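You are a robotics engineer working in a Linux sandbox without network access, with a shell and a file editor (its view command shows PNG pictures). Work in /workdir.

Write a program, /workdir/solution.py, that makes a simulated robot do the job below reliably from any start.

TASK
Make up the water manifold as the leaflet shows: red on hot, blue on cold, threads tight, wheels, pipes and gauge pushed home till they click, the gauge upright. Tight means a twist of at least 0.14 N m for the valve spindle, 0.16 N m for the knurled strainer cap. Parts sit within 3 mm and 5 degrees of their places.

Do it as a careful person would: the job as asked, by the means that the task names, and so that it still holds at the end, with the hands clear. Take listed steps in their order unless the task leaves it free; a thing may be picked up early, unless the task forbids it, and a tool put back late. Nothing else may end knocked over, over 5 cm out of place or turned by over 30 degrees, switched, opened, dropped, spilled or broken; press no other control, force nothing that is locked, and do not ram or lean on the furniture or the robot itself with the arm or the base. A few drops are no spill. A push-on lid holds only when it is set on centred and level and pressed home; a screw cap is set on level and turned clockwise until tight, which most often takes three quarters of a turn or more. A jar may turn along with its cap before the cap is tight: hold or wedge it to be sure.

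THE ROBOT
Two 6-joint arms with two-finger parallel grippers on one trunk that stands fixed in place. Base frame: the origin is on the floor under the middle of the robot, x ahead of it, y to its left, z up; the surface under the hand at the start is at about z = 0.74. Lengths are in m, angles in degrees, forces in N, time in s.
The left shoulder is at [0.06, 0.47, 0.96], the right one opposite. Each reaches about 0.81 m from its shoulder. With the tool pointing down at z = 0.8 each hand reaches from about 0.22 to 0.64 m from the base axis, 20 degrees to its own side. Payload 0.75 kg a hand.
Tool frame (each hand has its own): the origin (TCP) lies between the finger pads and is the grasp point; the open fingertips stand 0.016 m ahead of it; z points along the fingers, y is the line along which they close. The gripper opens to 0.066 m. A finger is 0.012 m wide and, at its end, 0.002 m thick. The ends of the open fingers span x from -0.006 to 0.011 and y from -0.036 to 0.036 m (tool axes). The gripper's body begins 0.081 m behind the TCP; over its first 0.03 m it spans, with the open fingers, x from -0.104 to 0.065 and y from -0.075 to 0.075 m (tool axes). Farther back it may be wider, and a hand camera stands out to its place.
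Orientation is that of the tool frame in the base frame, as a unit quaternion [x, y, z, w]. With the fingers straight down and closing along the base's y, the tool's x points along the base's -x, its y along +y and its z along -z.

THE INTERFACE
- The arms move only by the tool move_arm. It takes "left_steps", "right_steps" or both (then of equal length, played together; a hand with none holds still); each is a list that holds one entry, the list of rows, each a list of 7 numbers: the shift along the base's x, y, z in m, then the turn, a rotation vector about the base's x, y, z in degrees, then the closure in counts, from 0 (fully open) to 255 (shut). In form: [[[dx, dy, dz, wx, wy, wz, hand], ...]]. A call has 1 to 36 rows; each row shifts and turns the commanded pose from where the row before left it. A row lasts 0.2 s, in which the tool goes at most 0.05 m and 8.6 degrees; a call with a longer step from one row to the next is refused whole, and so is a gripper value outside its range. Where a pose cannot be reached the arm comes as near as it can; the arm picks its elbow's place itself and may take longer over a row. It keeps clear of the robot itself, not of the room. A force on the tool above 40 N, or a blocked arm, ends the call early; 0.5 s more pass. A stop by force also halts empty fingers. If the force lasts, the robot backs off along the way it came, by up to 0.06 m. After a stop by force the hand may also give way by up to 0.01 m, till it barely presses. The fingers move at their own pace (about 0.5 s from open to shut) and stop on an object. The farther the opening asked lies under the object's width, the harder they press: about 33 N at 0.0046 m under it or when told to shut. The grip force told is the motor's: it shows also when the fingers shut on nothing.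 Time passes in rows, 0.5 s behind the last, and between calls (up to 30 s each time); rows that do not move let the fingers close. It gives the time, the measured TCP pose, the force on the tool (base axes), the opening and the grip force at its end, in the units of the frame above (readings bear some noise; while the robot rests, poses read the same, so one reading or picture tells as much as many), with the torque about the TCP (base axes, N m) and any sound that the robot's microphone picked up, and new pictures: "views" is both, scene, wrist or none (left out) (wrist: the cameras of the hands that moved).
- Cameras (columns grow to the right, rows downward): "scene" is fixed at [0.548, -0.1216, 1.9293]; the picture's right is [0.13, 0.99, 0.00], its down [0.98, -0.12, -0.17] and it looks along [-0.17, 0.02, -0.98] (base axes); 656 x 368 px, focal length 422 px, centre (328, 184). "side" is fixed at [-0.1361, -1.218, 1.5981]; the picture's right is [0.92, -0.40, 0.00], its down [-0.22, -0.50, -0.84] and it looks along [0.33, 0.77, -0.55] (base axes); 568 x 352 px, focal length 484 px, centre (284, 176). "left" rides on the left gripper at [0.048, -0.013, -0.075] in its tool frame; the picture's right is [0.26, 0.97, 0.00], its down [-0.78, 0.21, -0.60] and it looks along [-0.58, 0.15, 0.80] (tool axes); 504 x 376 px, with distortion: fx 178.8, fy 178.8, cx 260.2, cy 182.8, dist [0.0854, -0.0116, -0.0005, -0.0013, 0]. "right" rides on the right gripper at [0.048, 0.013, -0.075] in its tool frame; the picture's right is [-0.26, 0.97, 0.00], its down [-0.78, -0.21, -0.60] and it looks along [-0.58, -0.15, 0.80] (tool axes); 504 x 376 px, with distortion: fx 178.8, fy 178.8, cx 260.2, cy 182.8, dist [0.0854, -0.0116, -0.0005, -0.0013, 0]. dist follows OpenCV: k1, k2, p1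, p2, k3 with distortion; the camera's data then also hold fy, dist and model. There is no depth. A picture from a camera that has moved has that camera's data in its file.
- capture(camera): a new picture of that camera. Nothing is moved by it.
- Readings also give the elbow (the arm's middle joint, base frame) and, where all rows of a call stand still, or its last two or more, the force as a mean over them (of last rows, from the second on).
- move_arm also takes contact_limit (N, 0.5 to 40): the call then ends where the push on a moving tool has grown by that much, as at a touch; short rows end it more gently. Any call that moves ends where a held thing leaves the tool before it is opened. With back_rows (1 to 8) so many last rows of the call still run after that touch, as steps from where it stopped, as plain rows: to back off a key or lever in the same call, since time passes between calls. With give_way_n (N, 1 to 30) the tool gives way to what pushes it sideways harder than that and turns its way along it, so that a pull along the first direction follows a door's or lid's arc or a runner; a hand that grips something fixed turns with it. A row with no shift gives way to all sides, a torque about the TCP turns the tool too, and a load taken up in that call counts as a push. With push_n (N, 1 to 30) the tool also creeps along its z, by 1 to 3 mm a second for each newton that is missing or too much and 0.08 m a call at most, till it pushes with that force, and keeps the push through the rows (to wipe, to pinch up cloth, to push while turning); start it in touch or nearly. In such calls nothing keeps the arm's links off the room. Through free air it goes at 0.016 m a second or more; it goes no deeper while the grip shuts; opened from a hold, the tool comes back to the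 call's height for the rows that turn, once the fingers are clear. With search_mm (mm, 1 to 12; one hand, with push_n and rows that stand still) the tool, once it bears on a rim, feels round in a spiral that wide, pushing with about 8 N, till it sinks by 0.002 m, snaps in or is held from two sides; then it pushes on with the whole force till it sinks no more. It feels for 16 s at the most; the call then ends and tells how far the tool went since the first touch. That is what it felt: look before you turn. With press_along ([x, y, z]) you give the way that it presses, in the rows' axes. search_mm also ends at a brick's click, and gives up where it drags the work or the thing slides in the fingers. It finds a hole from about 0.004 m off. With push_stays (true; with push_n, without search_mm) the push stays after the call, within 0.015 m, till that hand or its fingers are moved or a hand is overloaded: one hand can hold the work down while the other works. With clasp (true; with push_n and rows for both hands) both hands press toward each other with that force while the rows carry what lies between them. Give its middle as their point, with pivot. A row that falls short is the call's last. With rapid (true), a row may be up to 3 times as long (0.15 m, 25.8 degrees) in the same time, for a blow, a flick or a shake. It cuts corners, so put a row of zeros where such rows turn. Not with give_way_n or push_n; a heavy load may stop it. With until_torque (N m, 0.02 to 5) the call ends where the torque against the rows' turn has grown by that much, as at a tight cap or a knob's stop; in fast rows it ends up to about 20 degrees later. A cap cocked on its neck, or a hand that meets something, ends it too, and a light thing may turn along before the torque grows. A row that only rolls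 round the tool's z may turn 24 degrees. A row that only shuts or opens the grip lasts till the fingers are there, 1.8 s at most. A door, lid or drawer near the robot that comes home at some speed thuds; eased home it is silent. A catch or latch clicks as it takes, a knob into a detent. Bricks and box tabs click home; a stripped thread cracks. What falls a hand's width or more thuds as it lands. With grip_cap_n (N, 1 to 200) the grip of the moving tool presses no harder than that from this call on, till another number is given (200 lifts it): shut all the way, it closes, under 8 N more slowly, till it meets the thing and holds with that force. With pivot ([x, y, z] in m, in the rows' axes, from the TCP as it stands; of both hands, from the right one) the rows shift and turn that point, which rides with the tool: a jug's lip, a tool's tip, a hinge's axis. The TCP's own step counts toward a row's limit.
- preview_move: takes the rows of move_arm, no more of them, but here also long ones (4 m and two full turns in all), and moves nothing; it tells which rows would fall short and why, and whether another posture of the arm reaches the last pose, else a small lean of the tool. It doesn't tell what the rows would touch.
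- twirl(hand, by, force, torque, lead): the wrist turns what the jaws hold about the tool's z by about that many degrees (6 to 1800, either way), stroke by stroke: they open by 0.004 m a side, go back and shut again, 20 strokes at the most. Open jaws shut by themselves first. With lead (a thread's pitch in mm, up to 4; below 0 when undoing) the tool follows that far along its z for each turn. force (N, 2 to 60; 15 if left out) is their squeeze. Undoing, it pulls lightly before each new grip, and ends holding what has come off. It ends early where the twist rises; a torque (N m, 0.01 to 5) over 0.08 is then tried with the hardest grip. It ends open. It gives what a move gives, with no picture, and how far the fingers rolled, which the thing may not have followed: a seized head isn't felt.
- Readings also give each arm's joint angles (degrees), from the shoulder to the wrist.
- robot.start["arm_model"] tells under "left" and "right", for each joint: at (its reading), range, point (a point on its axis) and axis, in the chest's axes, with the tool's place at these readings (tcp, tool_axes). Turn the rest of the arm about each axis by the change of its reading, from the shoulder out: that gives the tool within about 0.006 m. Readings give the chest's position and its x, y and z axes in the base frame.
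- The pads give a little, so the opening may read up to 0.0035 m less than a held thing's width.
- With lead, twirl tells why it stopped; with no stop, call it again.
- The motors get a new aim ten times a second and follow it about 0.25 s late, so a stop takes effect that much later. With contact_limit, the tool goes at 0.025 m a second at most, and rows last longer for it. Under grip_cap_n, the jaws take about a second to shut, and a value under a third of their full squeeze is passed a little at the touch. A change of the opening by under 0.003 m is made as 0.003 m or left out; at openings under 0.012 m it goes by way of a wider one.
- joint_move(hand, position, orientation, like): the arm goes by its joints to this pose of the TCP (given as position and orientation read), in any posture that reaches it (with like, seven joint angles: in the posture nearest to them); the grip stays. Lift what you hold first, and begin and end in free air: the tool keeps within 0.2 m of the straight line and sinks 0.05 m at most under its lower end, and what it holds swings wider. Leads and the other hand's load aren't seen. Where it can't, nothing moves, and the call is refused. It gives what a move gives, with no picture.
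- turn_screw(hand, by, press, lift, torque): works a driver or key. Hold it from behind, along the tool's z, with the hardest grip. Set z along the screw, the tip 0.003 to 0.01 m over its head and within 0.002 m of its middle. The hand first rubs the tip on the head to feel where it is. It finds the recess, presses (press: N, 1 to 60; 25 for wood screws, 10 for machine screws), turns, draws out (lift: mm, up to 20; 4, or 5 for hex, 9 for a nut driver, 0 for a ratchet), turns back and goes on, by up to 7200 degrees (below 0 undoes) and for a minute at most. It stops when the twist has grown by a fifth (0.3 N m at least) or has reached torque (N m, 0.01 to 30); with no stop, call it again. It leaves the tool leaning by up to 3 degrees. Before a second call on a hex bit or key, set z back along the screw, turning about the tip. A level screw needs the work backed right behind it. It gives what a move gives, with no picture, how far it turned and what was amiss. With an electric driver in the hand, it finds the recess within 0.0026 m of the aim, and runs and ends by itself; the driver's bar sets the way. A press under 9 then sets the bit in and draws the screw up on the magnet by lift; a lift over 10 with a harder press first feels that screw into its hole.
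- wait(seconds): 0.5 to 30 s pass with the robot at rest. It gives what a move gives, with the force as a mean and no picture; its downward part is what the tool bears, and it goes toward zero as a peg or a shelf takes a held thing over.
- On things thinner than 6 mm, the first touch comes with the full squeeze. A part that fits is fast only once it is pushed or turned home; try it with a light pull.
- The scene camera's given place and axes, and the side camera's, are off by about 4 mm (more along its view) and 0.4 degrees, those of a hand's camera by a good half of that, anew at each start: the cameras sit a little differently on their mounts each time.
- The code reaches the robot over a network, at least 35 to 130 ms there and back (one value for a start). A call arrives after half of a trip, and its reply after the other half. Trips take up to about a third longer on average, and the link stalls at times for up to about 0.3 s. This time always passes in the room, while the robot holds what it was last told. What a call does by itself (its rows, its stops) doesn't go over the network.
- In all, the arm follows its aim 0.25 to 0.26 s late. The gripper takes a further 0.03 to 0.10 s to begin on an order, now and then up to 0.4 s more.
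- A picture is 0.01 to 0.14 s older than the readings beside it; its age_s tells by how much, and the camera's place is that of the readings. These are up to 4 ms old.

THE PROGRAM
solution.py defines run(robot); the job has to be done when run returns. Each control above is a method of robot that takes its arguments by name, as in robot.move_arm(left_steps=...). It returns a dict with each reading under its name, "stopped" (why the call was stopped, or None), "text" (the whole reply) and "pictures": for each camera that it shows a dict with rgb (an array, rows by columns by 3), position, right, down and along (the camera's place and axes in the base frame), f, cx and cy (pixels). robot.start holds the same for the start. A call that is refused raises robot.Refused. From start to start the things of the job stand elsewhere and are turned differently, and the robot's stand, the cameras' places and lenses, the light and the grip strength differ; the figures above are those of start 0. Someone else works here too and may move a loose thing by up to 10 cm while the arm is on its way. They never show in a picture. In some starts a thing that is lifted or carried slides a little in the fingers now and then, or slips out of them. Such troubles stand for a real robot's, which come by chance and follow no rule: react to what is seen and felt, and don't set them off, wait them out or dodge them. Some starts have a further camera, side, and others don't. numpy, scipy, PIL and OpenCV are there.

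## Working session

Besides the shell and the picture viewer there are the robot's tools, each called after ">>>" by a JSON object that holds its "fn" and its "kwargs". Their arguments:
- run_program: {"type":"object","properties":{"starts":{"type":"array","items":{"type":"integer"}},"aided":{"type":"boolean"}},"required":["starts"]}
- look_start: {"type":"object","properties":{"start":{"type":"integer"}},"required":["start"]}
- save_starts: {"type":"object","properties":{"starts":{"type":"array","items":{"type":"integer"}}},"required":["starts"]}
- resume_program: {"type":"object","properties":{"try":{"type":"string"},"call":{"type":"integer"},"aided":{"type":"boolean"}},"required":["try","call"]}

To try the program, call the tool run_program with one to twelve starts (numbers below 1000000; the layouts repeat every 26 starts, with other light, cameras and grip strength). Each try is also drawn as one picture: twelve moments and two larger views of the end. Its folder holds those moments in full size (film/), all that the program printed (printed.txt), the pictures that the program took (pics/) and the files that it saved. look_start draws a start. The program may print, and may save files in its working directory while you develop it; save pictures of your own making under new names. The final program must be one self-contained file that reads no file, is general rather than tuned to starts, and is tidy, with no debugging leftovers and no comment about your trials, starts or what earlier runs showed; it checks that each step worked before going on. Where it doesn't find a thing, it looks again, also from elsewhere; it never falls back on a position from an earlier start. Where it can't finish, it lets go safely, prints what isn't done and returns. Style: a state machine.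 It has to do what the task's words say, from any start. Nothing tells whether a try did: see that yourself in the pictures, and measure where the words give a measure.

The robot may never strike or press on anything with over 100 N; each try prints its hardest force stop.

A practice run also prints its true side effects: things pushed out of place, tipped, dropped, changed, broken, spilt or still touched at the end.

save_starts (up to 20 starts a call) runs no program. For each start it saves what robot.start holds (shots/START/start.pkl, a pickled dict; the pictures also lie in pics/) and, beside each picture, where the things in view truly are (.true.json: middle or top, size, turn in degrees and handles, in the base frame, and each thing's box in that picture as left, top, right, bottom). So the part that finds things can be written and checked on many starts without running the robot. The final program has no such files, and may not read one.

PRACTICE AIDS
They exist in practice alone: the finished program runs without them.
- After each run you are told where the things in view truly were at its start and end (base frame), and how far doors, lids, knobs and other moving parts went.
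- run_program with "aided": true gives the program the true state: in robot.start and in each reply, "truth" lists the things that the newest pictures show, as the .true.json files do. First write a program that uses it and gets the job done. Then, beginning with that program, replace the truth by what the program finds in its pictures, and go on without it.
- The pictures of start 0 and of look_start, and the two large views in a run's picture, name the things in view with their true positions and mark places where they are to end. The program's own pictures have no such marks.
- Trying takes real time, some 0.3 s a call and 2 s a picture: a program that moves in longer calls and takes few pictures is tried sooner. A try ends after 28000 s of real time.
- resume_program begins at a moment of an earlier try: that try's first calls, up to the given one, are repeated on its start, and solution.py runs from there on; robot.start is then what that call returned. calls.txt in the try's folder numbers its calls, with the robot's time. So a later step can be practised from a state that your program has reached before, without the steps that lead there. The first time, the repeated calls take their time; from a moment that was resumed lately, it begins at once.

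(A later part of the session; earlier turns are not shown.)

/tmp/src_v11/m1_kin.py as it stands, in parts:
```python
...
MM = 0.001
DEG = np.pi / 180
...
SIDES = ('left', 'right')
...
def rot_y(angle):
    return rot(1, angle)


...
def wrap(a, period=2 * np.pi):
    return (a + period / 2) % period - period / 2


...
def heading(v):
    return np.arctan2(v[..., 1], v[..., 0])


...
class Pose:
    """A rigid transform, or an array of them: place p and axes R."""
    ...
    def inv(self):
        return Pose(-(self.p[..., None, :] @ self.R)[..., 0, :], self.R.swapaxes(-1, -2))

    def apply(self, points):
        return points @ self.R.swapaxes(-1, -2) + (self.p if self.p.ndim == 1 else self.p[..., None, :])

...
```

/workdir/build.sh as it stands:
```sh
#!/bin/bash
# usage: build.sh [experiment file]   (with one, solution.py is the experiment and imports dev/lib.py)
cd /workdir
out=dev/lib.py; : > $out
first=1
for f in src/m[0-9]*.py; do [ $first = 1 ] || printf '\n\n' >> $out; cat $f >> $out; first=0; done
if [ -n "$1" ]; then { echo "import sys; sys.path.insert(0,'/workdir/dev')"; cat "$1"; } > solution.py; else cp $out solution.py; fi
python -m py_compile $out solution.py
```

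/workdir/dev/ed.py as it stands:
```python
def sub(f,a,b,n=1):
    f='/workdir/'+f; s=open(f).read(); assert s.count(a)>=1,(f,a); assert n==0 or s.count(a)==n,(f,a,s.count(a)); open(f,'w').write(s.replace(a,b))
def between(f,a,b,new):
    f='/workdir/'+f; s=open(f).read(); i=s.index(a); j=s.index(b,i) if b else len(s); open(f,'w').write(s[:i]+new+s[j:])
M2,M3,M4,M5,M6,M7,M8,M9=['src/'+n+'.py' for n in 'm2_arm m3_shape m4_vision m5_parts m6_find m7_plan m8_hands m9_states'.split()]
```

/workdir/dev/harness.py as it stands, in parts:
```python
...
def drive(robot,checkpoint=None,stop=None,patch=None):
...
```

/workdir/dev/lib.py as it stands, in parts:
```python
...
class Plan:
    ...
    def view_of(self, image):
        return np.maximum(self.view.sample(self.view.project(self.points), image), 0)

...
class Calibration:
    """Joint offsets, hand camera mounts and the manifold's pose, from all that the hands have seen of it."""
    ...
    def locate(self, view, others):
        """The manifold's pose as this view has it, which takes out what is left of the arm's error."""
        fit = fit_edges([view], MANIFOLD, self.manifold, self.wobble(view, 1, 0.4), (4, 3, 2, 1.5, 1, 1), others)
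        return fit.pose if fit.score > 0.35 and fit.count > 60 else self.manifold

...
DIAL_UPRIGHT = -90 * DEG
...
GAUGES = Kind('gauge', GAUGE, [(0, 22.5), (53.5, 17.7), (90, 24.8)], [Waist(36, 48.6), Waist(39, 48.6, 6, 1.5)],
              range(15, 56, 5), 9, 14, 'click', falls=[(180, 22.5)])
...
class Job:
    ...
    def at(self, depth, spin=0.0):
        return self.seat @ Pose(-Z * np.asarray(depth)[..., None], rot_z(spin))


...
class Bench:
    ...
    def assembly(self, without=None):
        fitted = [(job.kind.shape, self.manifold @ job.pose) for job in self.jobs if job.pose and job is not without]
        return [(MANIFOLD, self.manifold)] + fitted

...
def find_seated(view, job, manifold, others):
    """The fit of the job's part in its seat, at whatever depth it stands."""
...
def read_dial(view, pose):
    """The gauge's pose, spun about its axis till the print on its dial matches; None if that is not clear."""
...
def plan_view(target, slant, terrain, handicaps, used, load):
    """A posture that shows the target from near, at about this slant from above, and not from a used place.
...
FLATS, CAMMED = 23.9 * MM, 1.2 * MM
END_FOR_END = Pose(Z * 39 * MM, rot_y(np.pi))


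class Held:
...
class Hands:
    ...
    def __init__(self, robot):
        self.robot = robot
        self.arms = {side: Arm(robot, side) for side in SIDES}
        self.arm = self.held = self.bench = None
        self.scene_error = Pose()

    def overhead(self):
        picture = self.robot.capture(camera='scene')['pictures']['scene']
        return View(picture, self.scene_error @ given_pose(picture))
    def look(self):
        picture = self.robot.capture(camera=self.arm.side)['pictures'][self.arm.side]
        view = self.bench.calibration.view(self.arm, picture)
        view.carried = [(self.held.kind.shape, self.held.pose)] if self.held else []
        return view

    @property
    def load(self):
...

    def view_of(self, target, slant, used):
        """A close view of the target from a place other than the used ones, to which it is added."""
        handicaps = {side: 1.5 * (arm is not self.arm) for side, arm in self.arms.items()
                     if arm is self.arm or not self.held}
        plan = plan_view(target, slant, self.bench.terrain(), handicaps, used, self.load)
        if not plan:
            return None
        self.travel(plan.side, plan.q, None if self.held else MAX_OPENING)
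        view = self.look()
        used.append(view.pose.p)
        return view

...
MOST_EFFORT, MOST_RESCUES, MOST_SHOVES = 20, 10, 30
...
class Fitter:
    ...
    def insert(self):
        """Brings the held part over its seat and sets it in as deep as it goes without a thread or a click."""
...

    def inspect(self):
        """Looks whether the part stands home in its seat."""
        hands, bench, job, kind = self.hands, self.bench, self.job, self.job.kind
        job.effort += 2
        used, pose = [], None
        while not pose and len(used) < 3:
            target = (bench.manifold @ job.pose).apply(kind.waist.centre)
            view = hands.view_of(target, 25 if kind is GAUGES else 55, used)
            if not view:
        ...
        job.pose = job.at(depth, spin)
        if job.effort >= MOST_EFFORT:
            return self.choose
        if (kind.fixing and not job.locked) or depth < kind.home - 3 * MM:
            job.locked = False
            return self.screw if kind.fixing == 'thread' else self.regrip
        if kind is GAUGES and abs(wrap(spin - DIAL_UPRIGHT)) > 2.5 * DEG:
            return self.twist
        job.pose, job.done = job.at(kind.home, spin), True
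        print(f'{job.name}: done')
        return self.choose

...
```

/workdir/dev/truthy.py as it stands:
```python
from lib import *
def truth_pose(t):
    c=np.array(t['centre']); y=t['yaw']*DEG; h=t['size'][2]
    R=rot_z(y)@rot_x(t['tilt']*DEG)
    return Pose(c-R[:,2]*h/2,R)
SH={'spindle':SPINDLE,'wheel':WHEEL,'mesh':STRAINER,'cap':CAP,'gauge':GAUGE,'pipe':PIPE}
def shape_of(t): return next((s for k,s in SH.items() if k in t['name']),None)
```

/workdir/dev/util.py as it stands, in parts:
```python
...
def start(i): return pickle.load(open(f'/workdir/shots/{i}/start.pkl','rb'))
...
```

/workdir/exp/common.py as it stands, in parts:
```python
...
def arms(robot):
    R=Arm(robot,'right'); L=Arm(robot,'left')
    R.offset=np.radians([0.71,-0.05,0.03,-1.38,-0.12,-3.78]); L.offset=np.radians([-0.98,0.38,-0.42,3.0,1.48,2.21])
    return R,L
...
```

```bash
cd /workdir; python - <<'E'
import sys; sys.path.insert(0,'dev')
from ed import *
sub(M8,"""        self.scene_error = Pose()

""","""        self.scene_error = Pose()
        self.glare = {side: [] for side in SIDES}

""")
sub(M8,"""        view.carried = [(self.held.kind.shape, self.held.pose)] if self.held else []
        return view
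""","""        view.carried = [(self.held.kind.shape, self.held.pose)] if self.held else []
        self.glare[self.arm.side].append((view.rgb[..., 1] > 250).mean())
        return view
""")
between(M8,"    def view_of(self, target, slant, used):","        plan = plan_view(",'''    def view_of(self, target, slant, used, change=False):
        """A close view of the target from a place other than the used ones, to which it is added.

        It is taken with the other hand, if that has a fair view, where a change is asked or a camera is overexposed.
        """
        handicaps = {side: (8 * change if arm is self.arm else 1.5) + 8 * (np.median(self.glare[side]) > WASHED_OUT)
                     for side, arm in self.arms.items() if arm is self.arm or not self.held}
''')
sub(M8,"END_FOR_END = Pose(Z * 39 * MM, rot_y(np.pi))\n","END_FOR_END = Pose(Z * 39 * MM, rot_y(np.pi))\nWASHED_OUT = 0.2\n")
between(M9,"    def inspect(self):","        job.pose, job.done = job.at(kind.home, spin), True",'''    def look_at_seat(self):
        """The part's pose in its seat's frame, if it is there, and whether that includes the turn of a gauge's dial."""
        bench, job, gauge = self.bench, self.job, self.job.kind is GAUGES
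        target = (bench.manifold @ job.pose).apply(job.kind.waist.centre)
        used, inside = [], None
        while len(used) < (8 if inside else 4):
            view = self.hands.view_of(target, 25 if gauge else 55, used, change=len(used) % 2 and len(used) > 2)
            if not view:
                break
            manifold = bench.calibration.locate(view, bench.assembly()[1:])
            others = [(shape, manifold @ bench.manifold.inv() @ at) for shape, at in bench.assembly(job)]
            fit = find_seated(view, job, manifold, others)
            if fit.score > 0.48:
                dial = read_dial(view, fit.pose) if gauge else None
                inside = (manifold @ job.seat).inv() @ (dial or fit.pose)
                if dial or not gauge:
                    return inside, gauge
        return inside, False

    def inspect(self):
        """Looks whether the part stands home in its seat."""
        job, kind = self.job, self.job.kind
        job.effort += 2
        inside, dial_read = self.look_at_seat()
        if not inside:
            print(f'inspect: the {job.name} is not in its seat')
            job.pose, job.locked = None, False
            return self.survey
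        depth, spin = -inside.p[2], heading(inside.R[:, 0])
        job.pose = job.at(depth, spin)
        if job.effort >= MOST_EFFORT:
            return self.choose
        if (kind.fixing and not job.locked) or depth < kind.home - 3 * MM:
            job.locked = False
            return self.screw if kind.fixing == 'thread' else self.regrip
        if kind is GAUGES and not dial_read:
            print('inspect: the dial of the gauge cannot be read')
            job.effort += 5
            return self.choose
        if kind is GAUGES and abs(wrap(spin - DIAL_UPRIGHT)) > 2.5 * DEG:
            return self.twist
''')
E
grep -n "__bool__\|__len__\|__getitem__" src/m1_kin.py; python - <<'E'
import cv2,numpy as np,glob
rows={}
for r in sorted(glob.glob('/workdir/runs/*')):
    st=int(r.split('start')[1])
    if st in rows: continue
    o=[]
    for side in ('left','right'):
        fs=sorted(glob.glob(r+'/pics/*_%s.png'%side),key=lambda f:int(f.split('/')[-1].split('_')[0]))[1:8]
        if len(fs)<4: break
        o.append(np.median([(cv2.imread(f)[...,1]>250).mean() for f in fs]))
    if len(o)==2: rows[st]=(r[-14:],np.round(o,2))
print(sorted(rows.values(),key=lambda t:-max(t[1]))[:5])
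E
```

```text
92:    def __getitem__(self, index):
[('/052_start1055', array([0.  , 0.44])), ('/038_start1003', array([0.  , 0.05])), ('/042_start1030', array([0.  , 0.04])), ('ns/012_start21', array([0.01, 0.03])), ('ns/033_start34', array([0.01, 0.03]))]
```

```bash
cd /workdir; python - <<'E'
import sys; sys.path.insert(0,'dev')
from ed import *
sub(M9,"change=len(used) % 2 and len(used) > 2)","change=len(used) in (3, 5, 7))")
E
cat > exp/gauge.py <<'E'
import os
os.environ['OMP_NUM_THREADS']=os.environ['OPENBLAS_NUM_THREADS']='1'
from harness import *
def run(robot):
    bright=(np.asarray(robot.start['pictures']['right']['rgb'])[...,1]>250).mean()>.2
    look=Calibration.view
    def view(c,arm,p):
        if arm.side=='right' and not bright:
            rgb=np.asarray(p['rgb']).astype(float); p=dict(p,rgb=np.clip(rgb*gain,0,255).astype(np.uint8))
        return look(c,arm,p)
    gain=275/np.median(np.asarray(robot.start['pictures']['right']['rgb'])[:130,:,1])
    Calibration.view=view
    def stop(F):
        if F.bench:
            for j in F.bench.jobs:
                if j.kind is not GAUGES: j.effort=99
    drive(robot,stop=stop)
E
./build.sh exp/gauge.py
```

```text
(no output)
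```

>>> {"fn": "run_program", "kwargs": {"starts": [1055,10,12,20]}}

```text
start 1055: the program ran to its end; ended at 441 s after 284 calls; force stops 0; side effects: none; picture: runs/054_start1055/film.png
truly, at the start (base frame, m): mesh strainer middle [0.342, -0.458, 0.787], turned -98.0 degrees; valve spindle middle [0.282, -0.548, 0.752], turned -113.0 degrees; red handwheel middle [0.616, 0.031, 0.751], turned -115.0 degrees; red pipe tail middle [0.337, 0.237, 0.754], turned -90.0 degrees; valve spindle middle [0.591, -0.358, 0.752], turned -78.0 degrees; red handwheel middle [0.61, 0.245, 0.751], turned -7.0 degrees; red pipe tail middle [0.337, 0.331, 0.754], turned -90.0 degrees; valve spindle middle [0.393, -0.118, 0.752], turned 77.0 degrees; blue handwheel middle [0.461, 0.215, 0.751], turned 168.0 degrees; blue pipe tail middle [0.337, 0.187, 0.754], turned -90.0 degrees; valve spindle middle [0.291, -0.162, 0.752], turned 139.0 degrees; blue handwheel middle [0.302, 0.419, 0.751], turned 171.0 degrees; blue pipe tail middle [0.337, 0.285, 0.754], turned -90.0 degrees; knurled strainer cap middle [0.425, -0.451, 0.773], turned -98.0 degrees; pressure gauge middle [0.29, -0.268, 0.763], turned 111.0 degrees; leaflet middle [0.761, 0.002, 0.873], turned -88.0 degrees
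truly, at the end (base frame, m): mesh strainer middle [0.341, -0.458, 0.787], turned -99.0 degrees; valve spindle middle [0.282, -0.548, 0.752], turned -113.0 degrees; red handwheel middle [0.616, 0.031, 0.751], turned -115.0 degrees; red pipe tail middle [0.337, 0.237, 0.754], turned -90.0 degrees; valve spindle middle [0.591, -0.358, 0.752], turned -78.0 degrees; red handwheel middle [0.61, 0.245, 0.751], turned -7.0 degrees; red pipe tail middle [0.337, 0.331, 0.754], turned -90.0 degrees; valve spindle middle [0.393, -0.118, 0.752], turned 77.0 degrees; blue handwheel middle [0.461, 0.215, 0.751], turned 168.0 degrees; blue pipe tail middle [0.337, 0.187, 0.754], turned -90.0 degrees; valve spindle middle [0.291, -0.162, 0.752], turned 139.0 degrees; blue handwheel middle [0.302, 0.419, 0.751], turned 171.0 degrees; blue pipe tail middle [0.337, 0.285, 0.754], turned -90.0 degrees; knurled strainer cap middle [0.394, -0.384, 0.773], turned -88.0 degrees; pressure gauge middle [0.515, -0.172, 0.827], turned -90.0 degrees; folded orange t-shirt middle [0.445, 0.738, 0.769], turned -89.0 degrees

start 10: the program ran to its end; ended at 208 s after 136 calls; force stops 0; side effects: none; picture: runs/054_start10/film.png
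truly, at the start (base frame, m): mesh strainer middle [0.427, -0.478, 0.787], turned -112.0 degrees; valve spindle middle [0.601, -0.154, 0.755], turned 179.0 degrees; red handwheel middle [0.665, 0.078, 0.751], turned -146.0 degrees; red pipe tail middle [0.387, 0.187, 0.754], turned -90.0 degrees; valve spindle middle [0.389, -0.319, 0.752], turned 141.0 degrees; red handwheel middle [0.531, 0.202, 0.751], turned 134.0 degrees; red pipe tail middle [0.387, 0.281, 0.754], turned -90.0 degrees; valve spindle middle [0.623, -0.36, 0.752], turned -168.0 degrees; blue handwheel middle [0.504, 0.299, 0.751], turned 19.0 degrees; blue pipe tail middle [0.387, 0.137, 0.754], turned -90.0 degrees; valve spindle middle [0.47, -0.267, 0.752], turned -135.0 degrees; blue handwheel middle [0.453, 0.432, 0.751], turned 97.0 degrees; blue pipe tail middle [0.387, 0.235, 0.754], turned -90.0 degrees; knurled strainer cap middle [0.481, -0.48, 0.773], turned -87.0 degrees; pressure gauge middle [0.476, -0.066, 0.763], turned -6.0 degrees
truly, at the end (base frame, m): mesh strainer middle [0.427, -0.478, 0.787], turned -112.0 degrees; valve spindle middle [0.601, -0.154, 0.755], turned 179.0 degrees; red handwheel middle [0.665, 0.078, 0.751], turned -146.0 degrees; red pipe tail middle [0.387, 0.187, 0.754], turned -90.0 degrees; valve spindle middle [0.389, -0.319, 0.752], turned 141.0 degrees; red handwheel middle [0.531, 0.202, 0.751], turned 134.0 degrees; red pipe tail middle [0.387, 0.281, 0.754], turned -90.0 degrees; valve spindle middle [0.623, -0.36, 0.752], turned -168.0 degrees; blue handwheel middle [0.504, 0.299, 0.751], turned 19.0 degrees; blue pipe tail middle [0.387, 0.137, 0.754], turned -90.0 degrees; valve spindle middle [0.47, -0.267, 0.752], turned -135.0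 degrees; blue handwheel middle [0.453, 0.432, 0.751], turned 97.0 degrees; blue pipe tail middle [0.387, 0.235, 0.754], turned -90.0 degrees; knurled strainer cap middle [0.481, -0.48, 0.773], turned -87.0 degrees; pressure gauge middle [0.565, -0.222, 0.827], turned -90.0 degrees; folded orange t-shirt middle [0.495, 0.688, 0.769], turned -89.0 degrees

start 12: the program ran to its end; ended at 343 s after 222 calls; force stops 0; side effects: none; picture: runs/054_start12/film.png
truly, at the start (base frame, m): mesh strainer middle [0.396, -0.489, 0.787], turned -59.0 degrees; valve spindle middle [0.461, -0.144, 0.752], turned -139.0 degrees; red handwheel middle [0.605, 0.224, 0.751], turned -124.0 degrees; red pipe tail middle [0.387, 0.187, 0.754], turned -90.0 degrees; valve spindle middle [0.388, -0.25, 0.752], turned -21.0 degrees; red handwheel middle [0.557, 0.146, 0.751], turned -67.0 degrees; red pipe tail middle [0.387, 0.281, 0.754], turned -90.0 degrees; valve spindle middle [0.389, -0.625, 0.752], turned -172.0 degrees; blue handwheel middle [0.444, -0.059, 0.751], turned 25.0 degrees; blue pipe tail middle [0.387, 0.137, 0.754], turned -90.0 degrees; valve spindle middle [0.355, -0.314, 0.752], turned -89.0 degrees; blue handwheel middle [0.703, 0.214, 0.751], turned -177.0 degrees; blue pipe tail middle [0.387, 0.235, 0.754], turned -90.0 degrees; knurled strainer cap middle [0.473, -0.499, 0.773], turned -71.0 degrees; pressure gauge middle [0.629, -0.401, 0.763], turned -15.0 degrees
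truly, at the end (base frame, m): mesh strainer middle [0.396, -0.489, 0.787], turned -59.0 degrees; valve spindle middle [0.461, -0.144, 0.752], turned -139.0 degrees; red handwheel middle [0.605, 0.224, 0.751], turned -124.0 degrees; red pipe tail middle [0.387, 0.187, 0.754], turned -90.0 degrees; valve spindle middle [0.388, -0.25, 0.752], turned -21.0 degrees; red handwheel middle [0.557, 0.146, 0.751], turned -67.0 degrees; red pipe tail middle [0.387, 0.281, 0.754], turned -90.0 degrees; valve spindle middle [0.389, -0.625, 0.752], turned -172.0 degrees; blue handwheel middle [0.444, -0.059, 0.751], turned 25.0 degrees; blue pipe tail middle [0.387, 0.137, 0.754], turned -90.0 degrees; valve spindle middle [0.355, -0.314, 0.752], turned -89.0 degrees; blue handwheel middle [0.703, 0.214, 0.751], turned -177.0 degrees; blue pipe tail middle [0.387, 0.235, 0.754], turned -90.0 degrees; knurled strainer cap middle [0.473, -0.499, 0.773], turned -71.0 degrees; pressure gauge middle [0.565, -0.222, 0.827], turned -90.0 degrees; folded orange t-shirt middle [0.495, 0.688, 0.769], turned -89.0 degrees

start 20: the program ran to its end; ended at 427 s after 271 calls; force stops 0; side effects: none; picture: runs/054_start20/film.png
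truly, at the start (base frame, m): mesh strainer middle [0.488, -0.415, 0.787], turned -89.0 degrees; valve spindle middle [0.294, -0.417, 0.752], turned -37.0 degrees; red handwheel middle [0.416, 0.03, 0.751], turned 76.0 degrees; red pipe tail middle [0.387, 0.187, 0.754], turned -90.0 degrees; valve spindle middle [0.475, -0.169, 0.752], turned -110.0 degrees; red handwheel middle [0.493, 0.371, 0.751], turned 75.0 degrees; red pipe tail middle [0.387, 0.281, 0.754], turned -90.0 degrees; valve spindle middle [0.595, -0.485, 0.752], turned 63.0 degrees; blue handwheel middle [0.296, -0.217, 0.751], turned 134.0 degrees; blue pipe tail middle [0.387, 0.137, 0.754], turned -90.0 degrees; valve spindle middle [0.363, -0.212, 0.752], turned 18.0 degrees; blue handwheel middle [0.335, -0.068, 0.751], turned -80.0 degrees; blue pipe tail middle [0.387, 0.235, 0.754], turned -90.0 degrees; knurled strainer cap middle [0.448, -0.511, 0.773], turned -93.0 degrees; pressure gauge middle [0.444, -0.283, 0.763], turned -11.0 degrees
truly, at the end (base frame, m): mesh strainer middle [0.488, -0.415, 0.787], turned -89.0 degrees; valve spindle middle [0.294, -0.417, 0.752], turned -37.0 degrees; red handwheel middle [0.416, 0.03, 0.751], turned 76.0 degrees; red pipe tail middle [0.387, 0.187, 0.754], turned -90.0 degrees; valve spindle middle [0.475, -0.169, 0.752], turned -110.0 degrees; red handwheel middle [0.493, 0.371, 0.751], turned 75.0 degrees; red pipe tail middle [0.387, 0.281, 0.754], turned -90.0 degrees; valve spindle middle [0.595, -0.485, 0.752], turned 63.0 degrees; blue handwheel middle [0.296, -0.217, 0.751], turned 134.0 degrees; blue pipe tail middle [0.387, 0.137, 0.754], turned -90.0 degrees; valve spindle middle [0.363, -0.212, 0.752], turned 18.0 degrees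; blue handwheel middle [0.335, -0.068, 0.751], turned -80.0 degrees; blue pipe tail middle [0.387, 0.235, 0.754], turned -90.0 degrees; knurled strainer cap middle [0.448, -0.511, 0.773], turned -93.0 degrees; pressure gauge middle [0.565, -0.222, 0.827], turned -90.0 degrees; folded orange t-shirt middle [0.495, 0.688, 0.769], turned -89.0 degrees
```

```bash
cd /workdir; for s in 1055 10 12 20; do echo == $s; cat runs/054_start$s/printed.txt | cut -c1-150; grep -E "dial|seated|twist|scout" runs/054_start$s/log.txt | grep -v scout | cut -c1-140; grep -c "scout" runs/054_start$s/log.txt; ls runs/054_start$s/pics | grep png | sort -n | tail -6 | tr '\n' ' '; done
```

```text
== 1055
  dial 247 110.0 
  seated 282 0.81 203 [  0.1  -0.2 -13.5] 
  dial 282 -90.7 
63
297_right.png 300_right.png 302_right.png 304_right.png 311_right.png 322_left.png == 10
  dial 98 -4.9 
  seated 134 0.69 205 [  0.1  -0.6 -13. ] 
  dial 134 -89.1 
17
131_right.png 135_right.png 138_right.png 140_right.png 146_right.png 158_left.png == 12
  dial 170 -14.7 
  seated 203 0.81 206 [  0.1  -0.5 -13.3] 
  dial 203 -84.6 
[203 t317 real334 cpu45] twist gauge
  seated 219 0.81 206 [  0.3  -0.4 -13.1] 
  dial 219 -89.6 
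39
219_right.png 221_right.png 227_right.png 236_left.png 242_right.png 254_left.png == 20
  dial 232 -10.8 
  seated 269 0.82 205 [  0.2  -0.4 -13.2] 
  dial 269 -90.8 
58
283_right.png 286_right.png 288_right.png 290_right.png 296_right.png 308_left.png 
```

```bash
cd /workdir; ./build.sh; awk 'length>120' solution.py; wc -l solution.py; diff /tmp/solution_v11.py solution.py; cp solution.py /tmp/solution_v12.py; rm -rf /tmp/src_v12; cp -r src /tmp/src_v12; python -m pyflakes solution.py 2>&1 | head
```

```text
2528 solution.py
1861a1862
> WASHED_OUT = 0.2
1893a1895
>         self.glare = {side: [] for side in SIDES}
1902a1905
>         self.glare[self.arm.side].append((view.rgb[..., 1] > 250).mean())
1927,1930c1930,1936
<     def view_of(self, target, slant, used):
<         """A close view of the target from a place other than the used ones, to which it is added."""
<         handicaps = {side: 1.5 * (arm is not self.arm) for side, arm in self.arms.items()
<                      if arm is self.arm or not self.held}
---
>     def view_of(self, target, slant, used, change=False):
>         """A close view of the target from a place other than the used ones, to which it is added.
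> 
>         It is taken with the other hand, if that has a fair view, where a change is asked or a camera is overexposed.
>         """
>         handicaps = {side: (8 * change if arm is self.arm else 1.5) + 8 * (np.median(self.glare[side]) > WASHED_OUT)
>                      for side, arm in self.arms.items() if arm is self.arm or not self.held}
2443,2450c2449,2455
<     def inspect(self):
<         """Looks whether the part stands home in its seat."""
<         hands, bench, job, kind = self.hands, self.bench, self.job, self.job.kind
<         job.effort += 2
<         used, pose = [], None
<         while not pose and len(used) < 3:
<             target = (bench.manifold @ job.pose).apply(kind.waist.centre)
<             view = hands.view_of(target, 25 if kind is GAUGES else 55, used)
---
>     def look_at_seat(self):
>         """The part's pose in its seat's frame, if it is there, and whether that includes the turn of a gauge's dial."""
>         bench, job, gauge = self.bench, self.job, self.job.kind is GAUGES
>         target = (bench.manifold @ job.pose).apply(job.kind.waist.centre)
>         used, inside = [], None
>         while len(used) < (8 if inside else 4):
>             view = self.hands.view_of(target, 25 if gauge else 55, used, change=len(used) in (3, 5, 7))
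2457,2458c2462,2473
<                 pose = read_dial(view, fit.pose) if kind is GAUGES else fit.pose
<         if not pose:
---
>                 dial = read_dial(view, fit.pose) if gauge else None
>                 inside = (manifold @ job.seat).inv() @ (dial or fit.pose)
>                 if dial or not gauge:
>                     return inside, gauge
>         return inside, False
> 
>     def inspect(self):
>         """Looks whether the part stands home in its seat."""
>         job, kind = self.job, self.job.kind
>         job.effort += 2
>         inside, dial_read = self.look_at_seat()
>         if not inside:
2462d2476
<         inside = (manifold @ job.seat).inv() @ pose
2469a2484,2487
>         if kind is GAUGES and not dial_read:
>             print('inspect: the dial of the gauge cannot be read')
>             job.effort += 5
>             return self.choose
python3.13: No module named pyflakes
```

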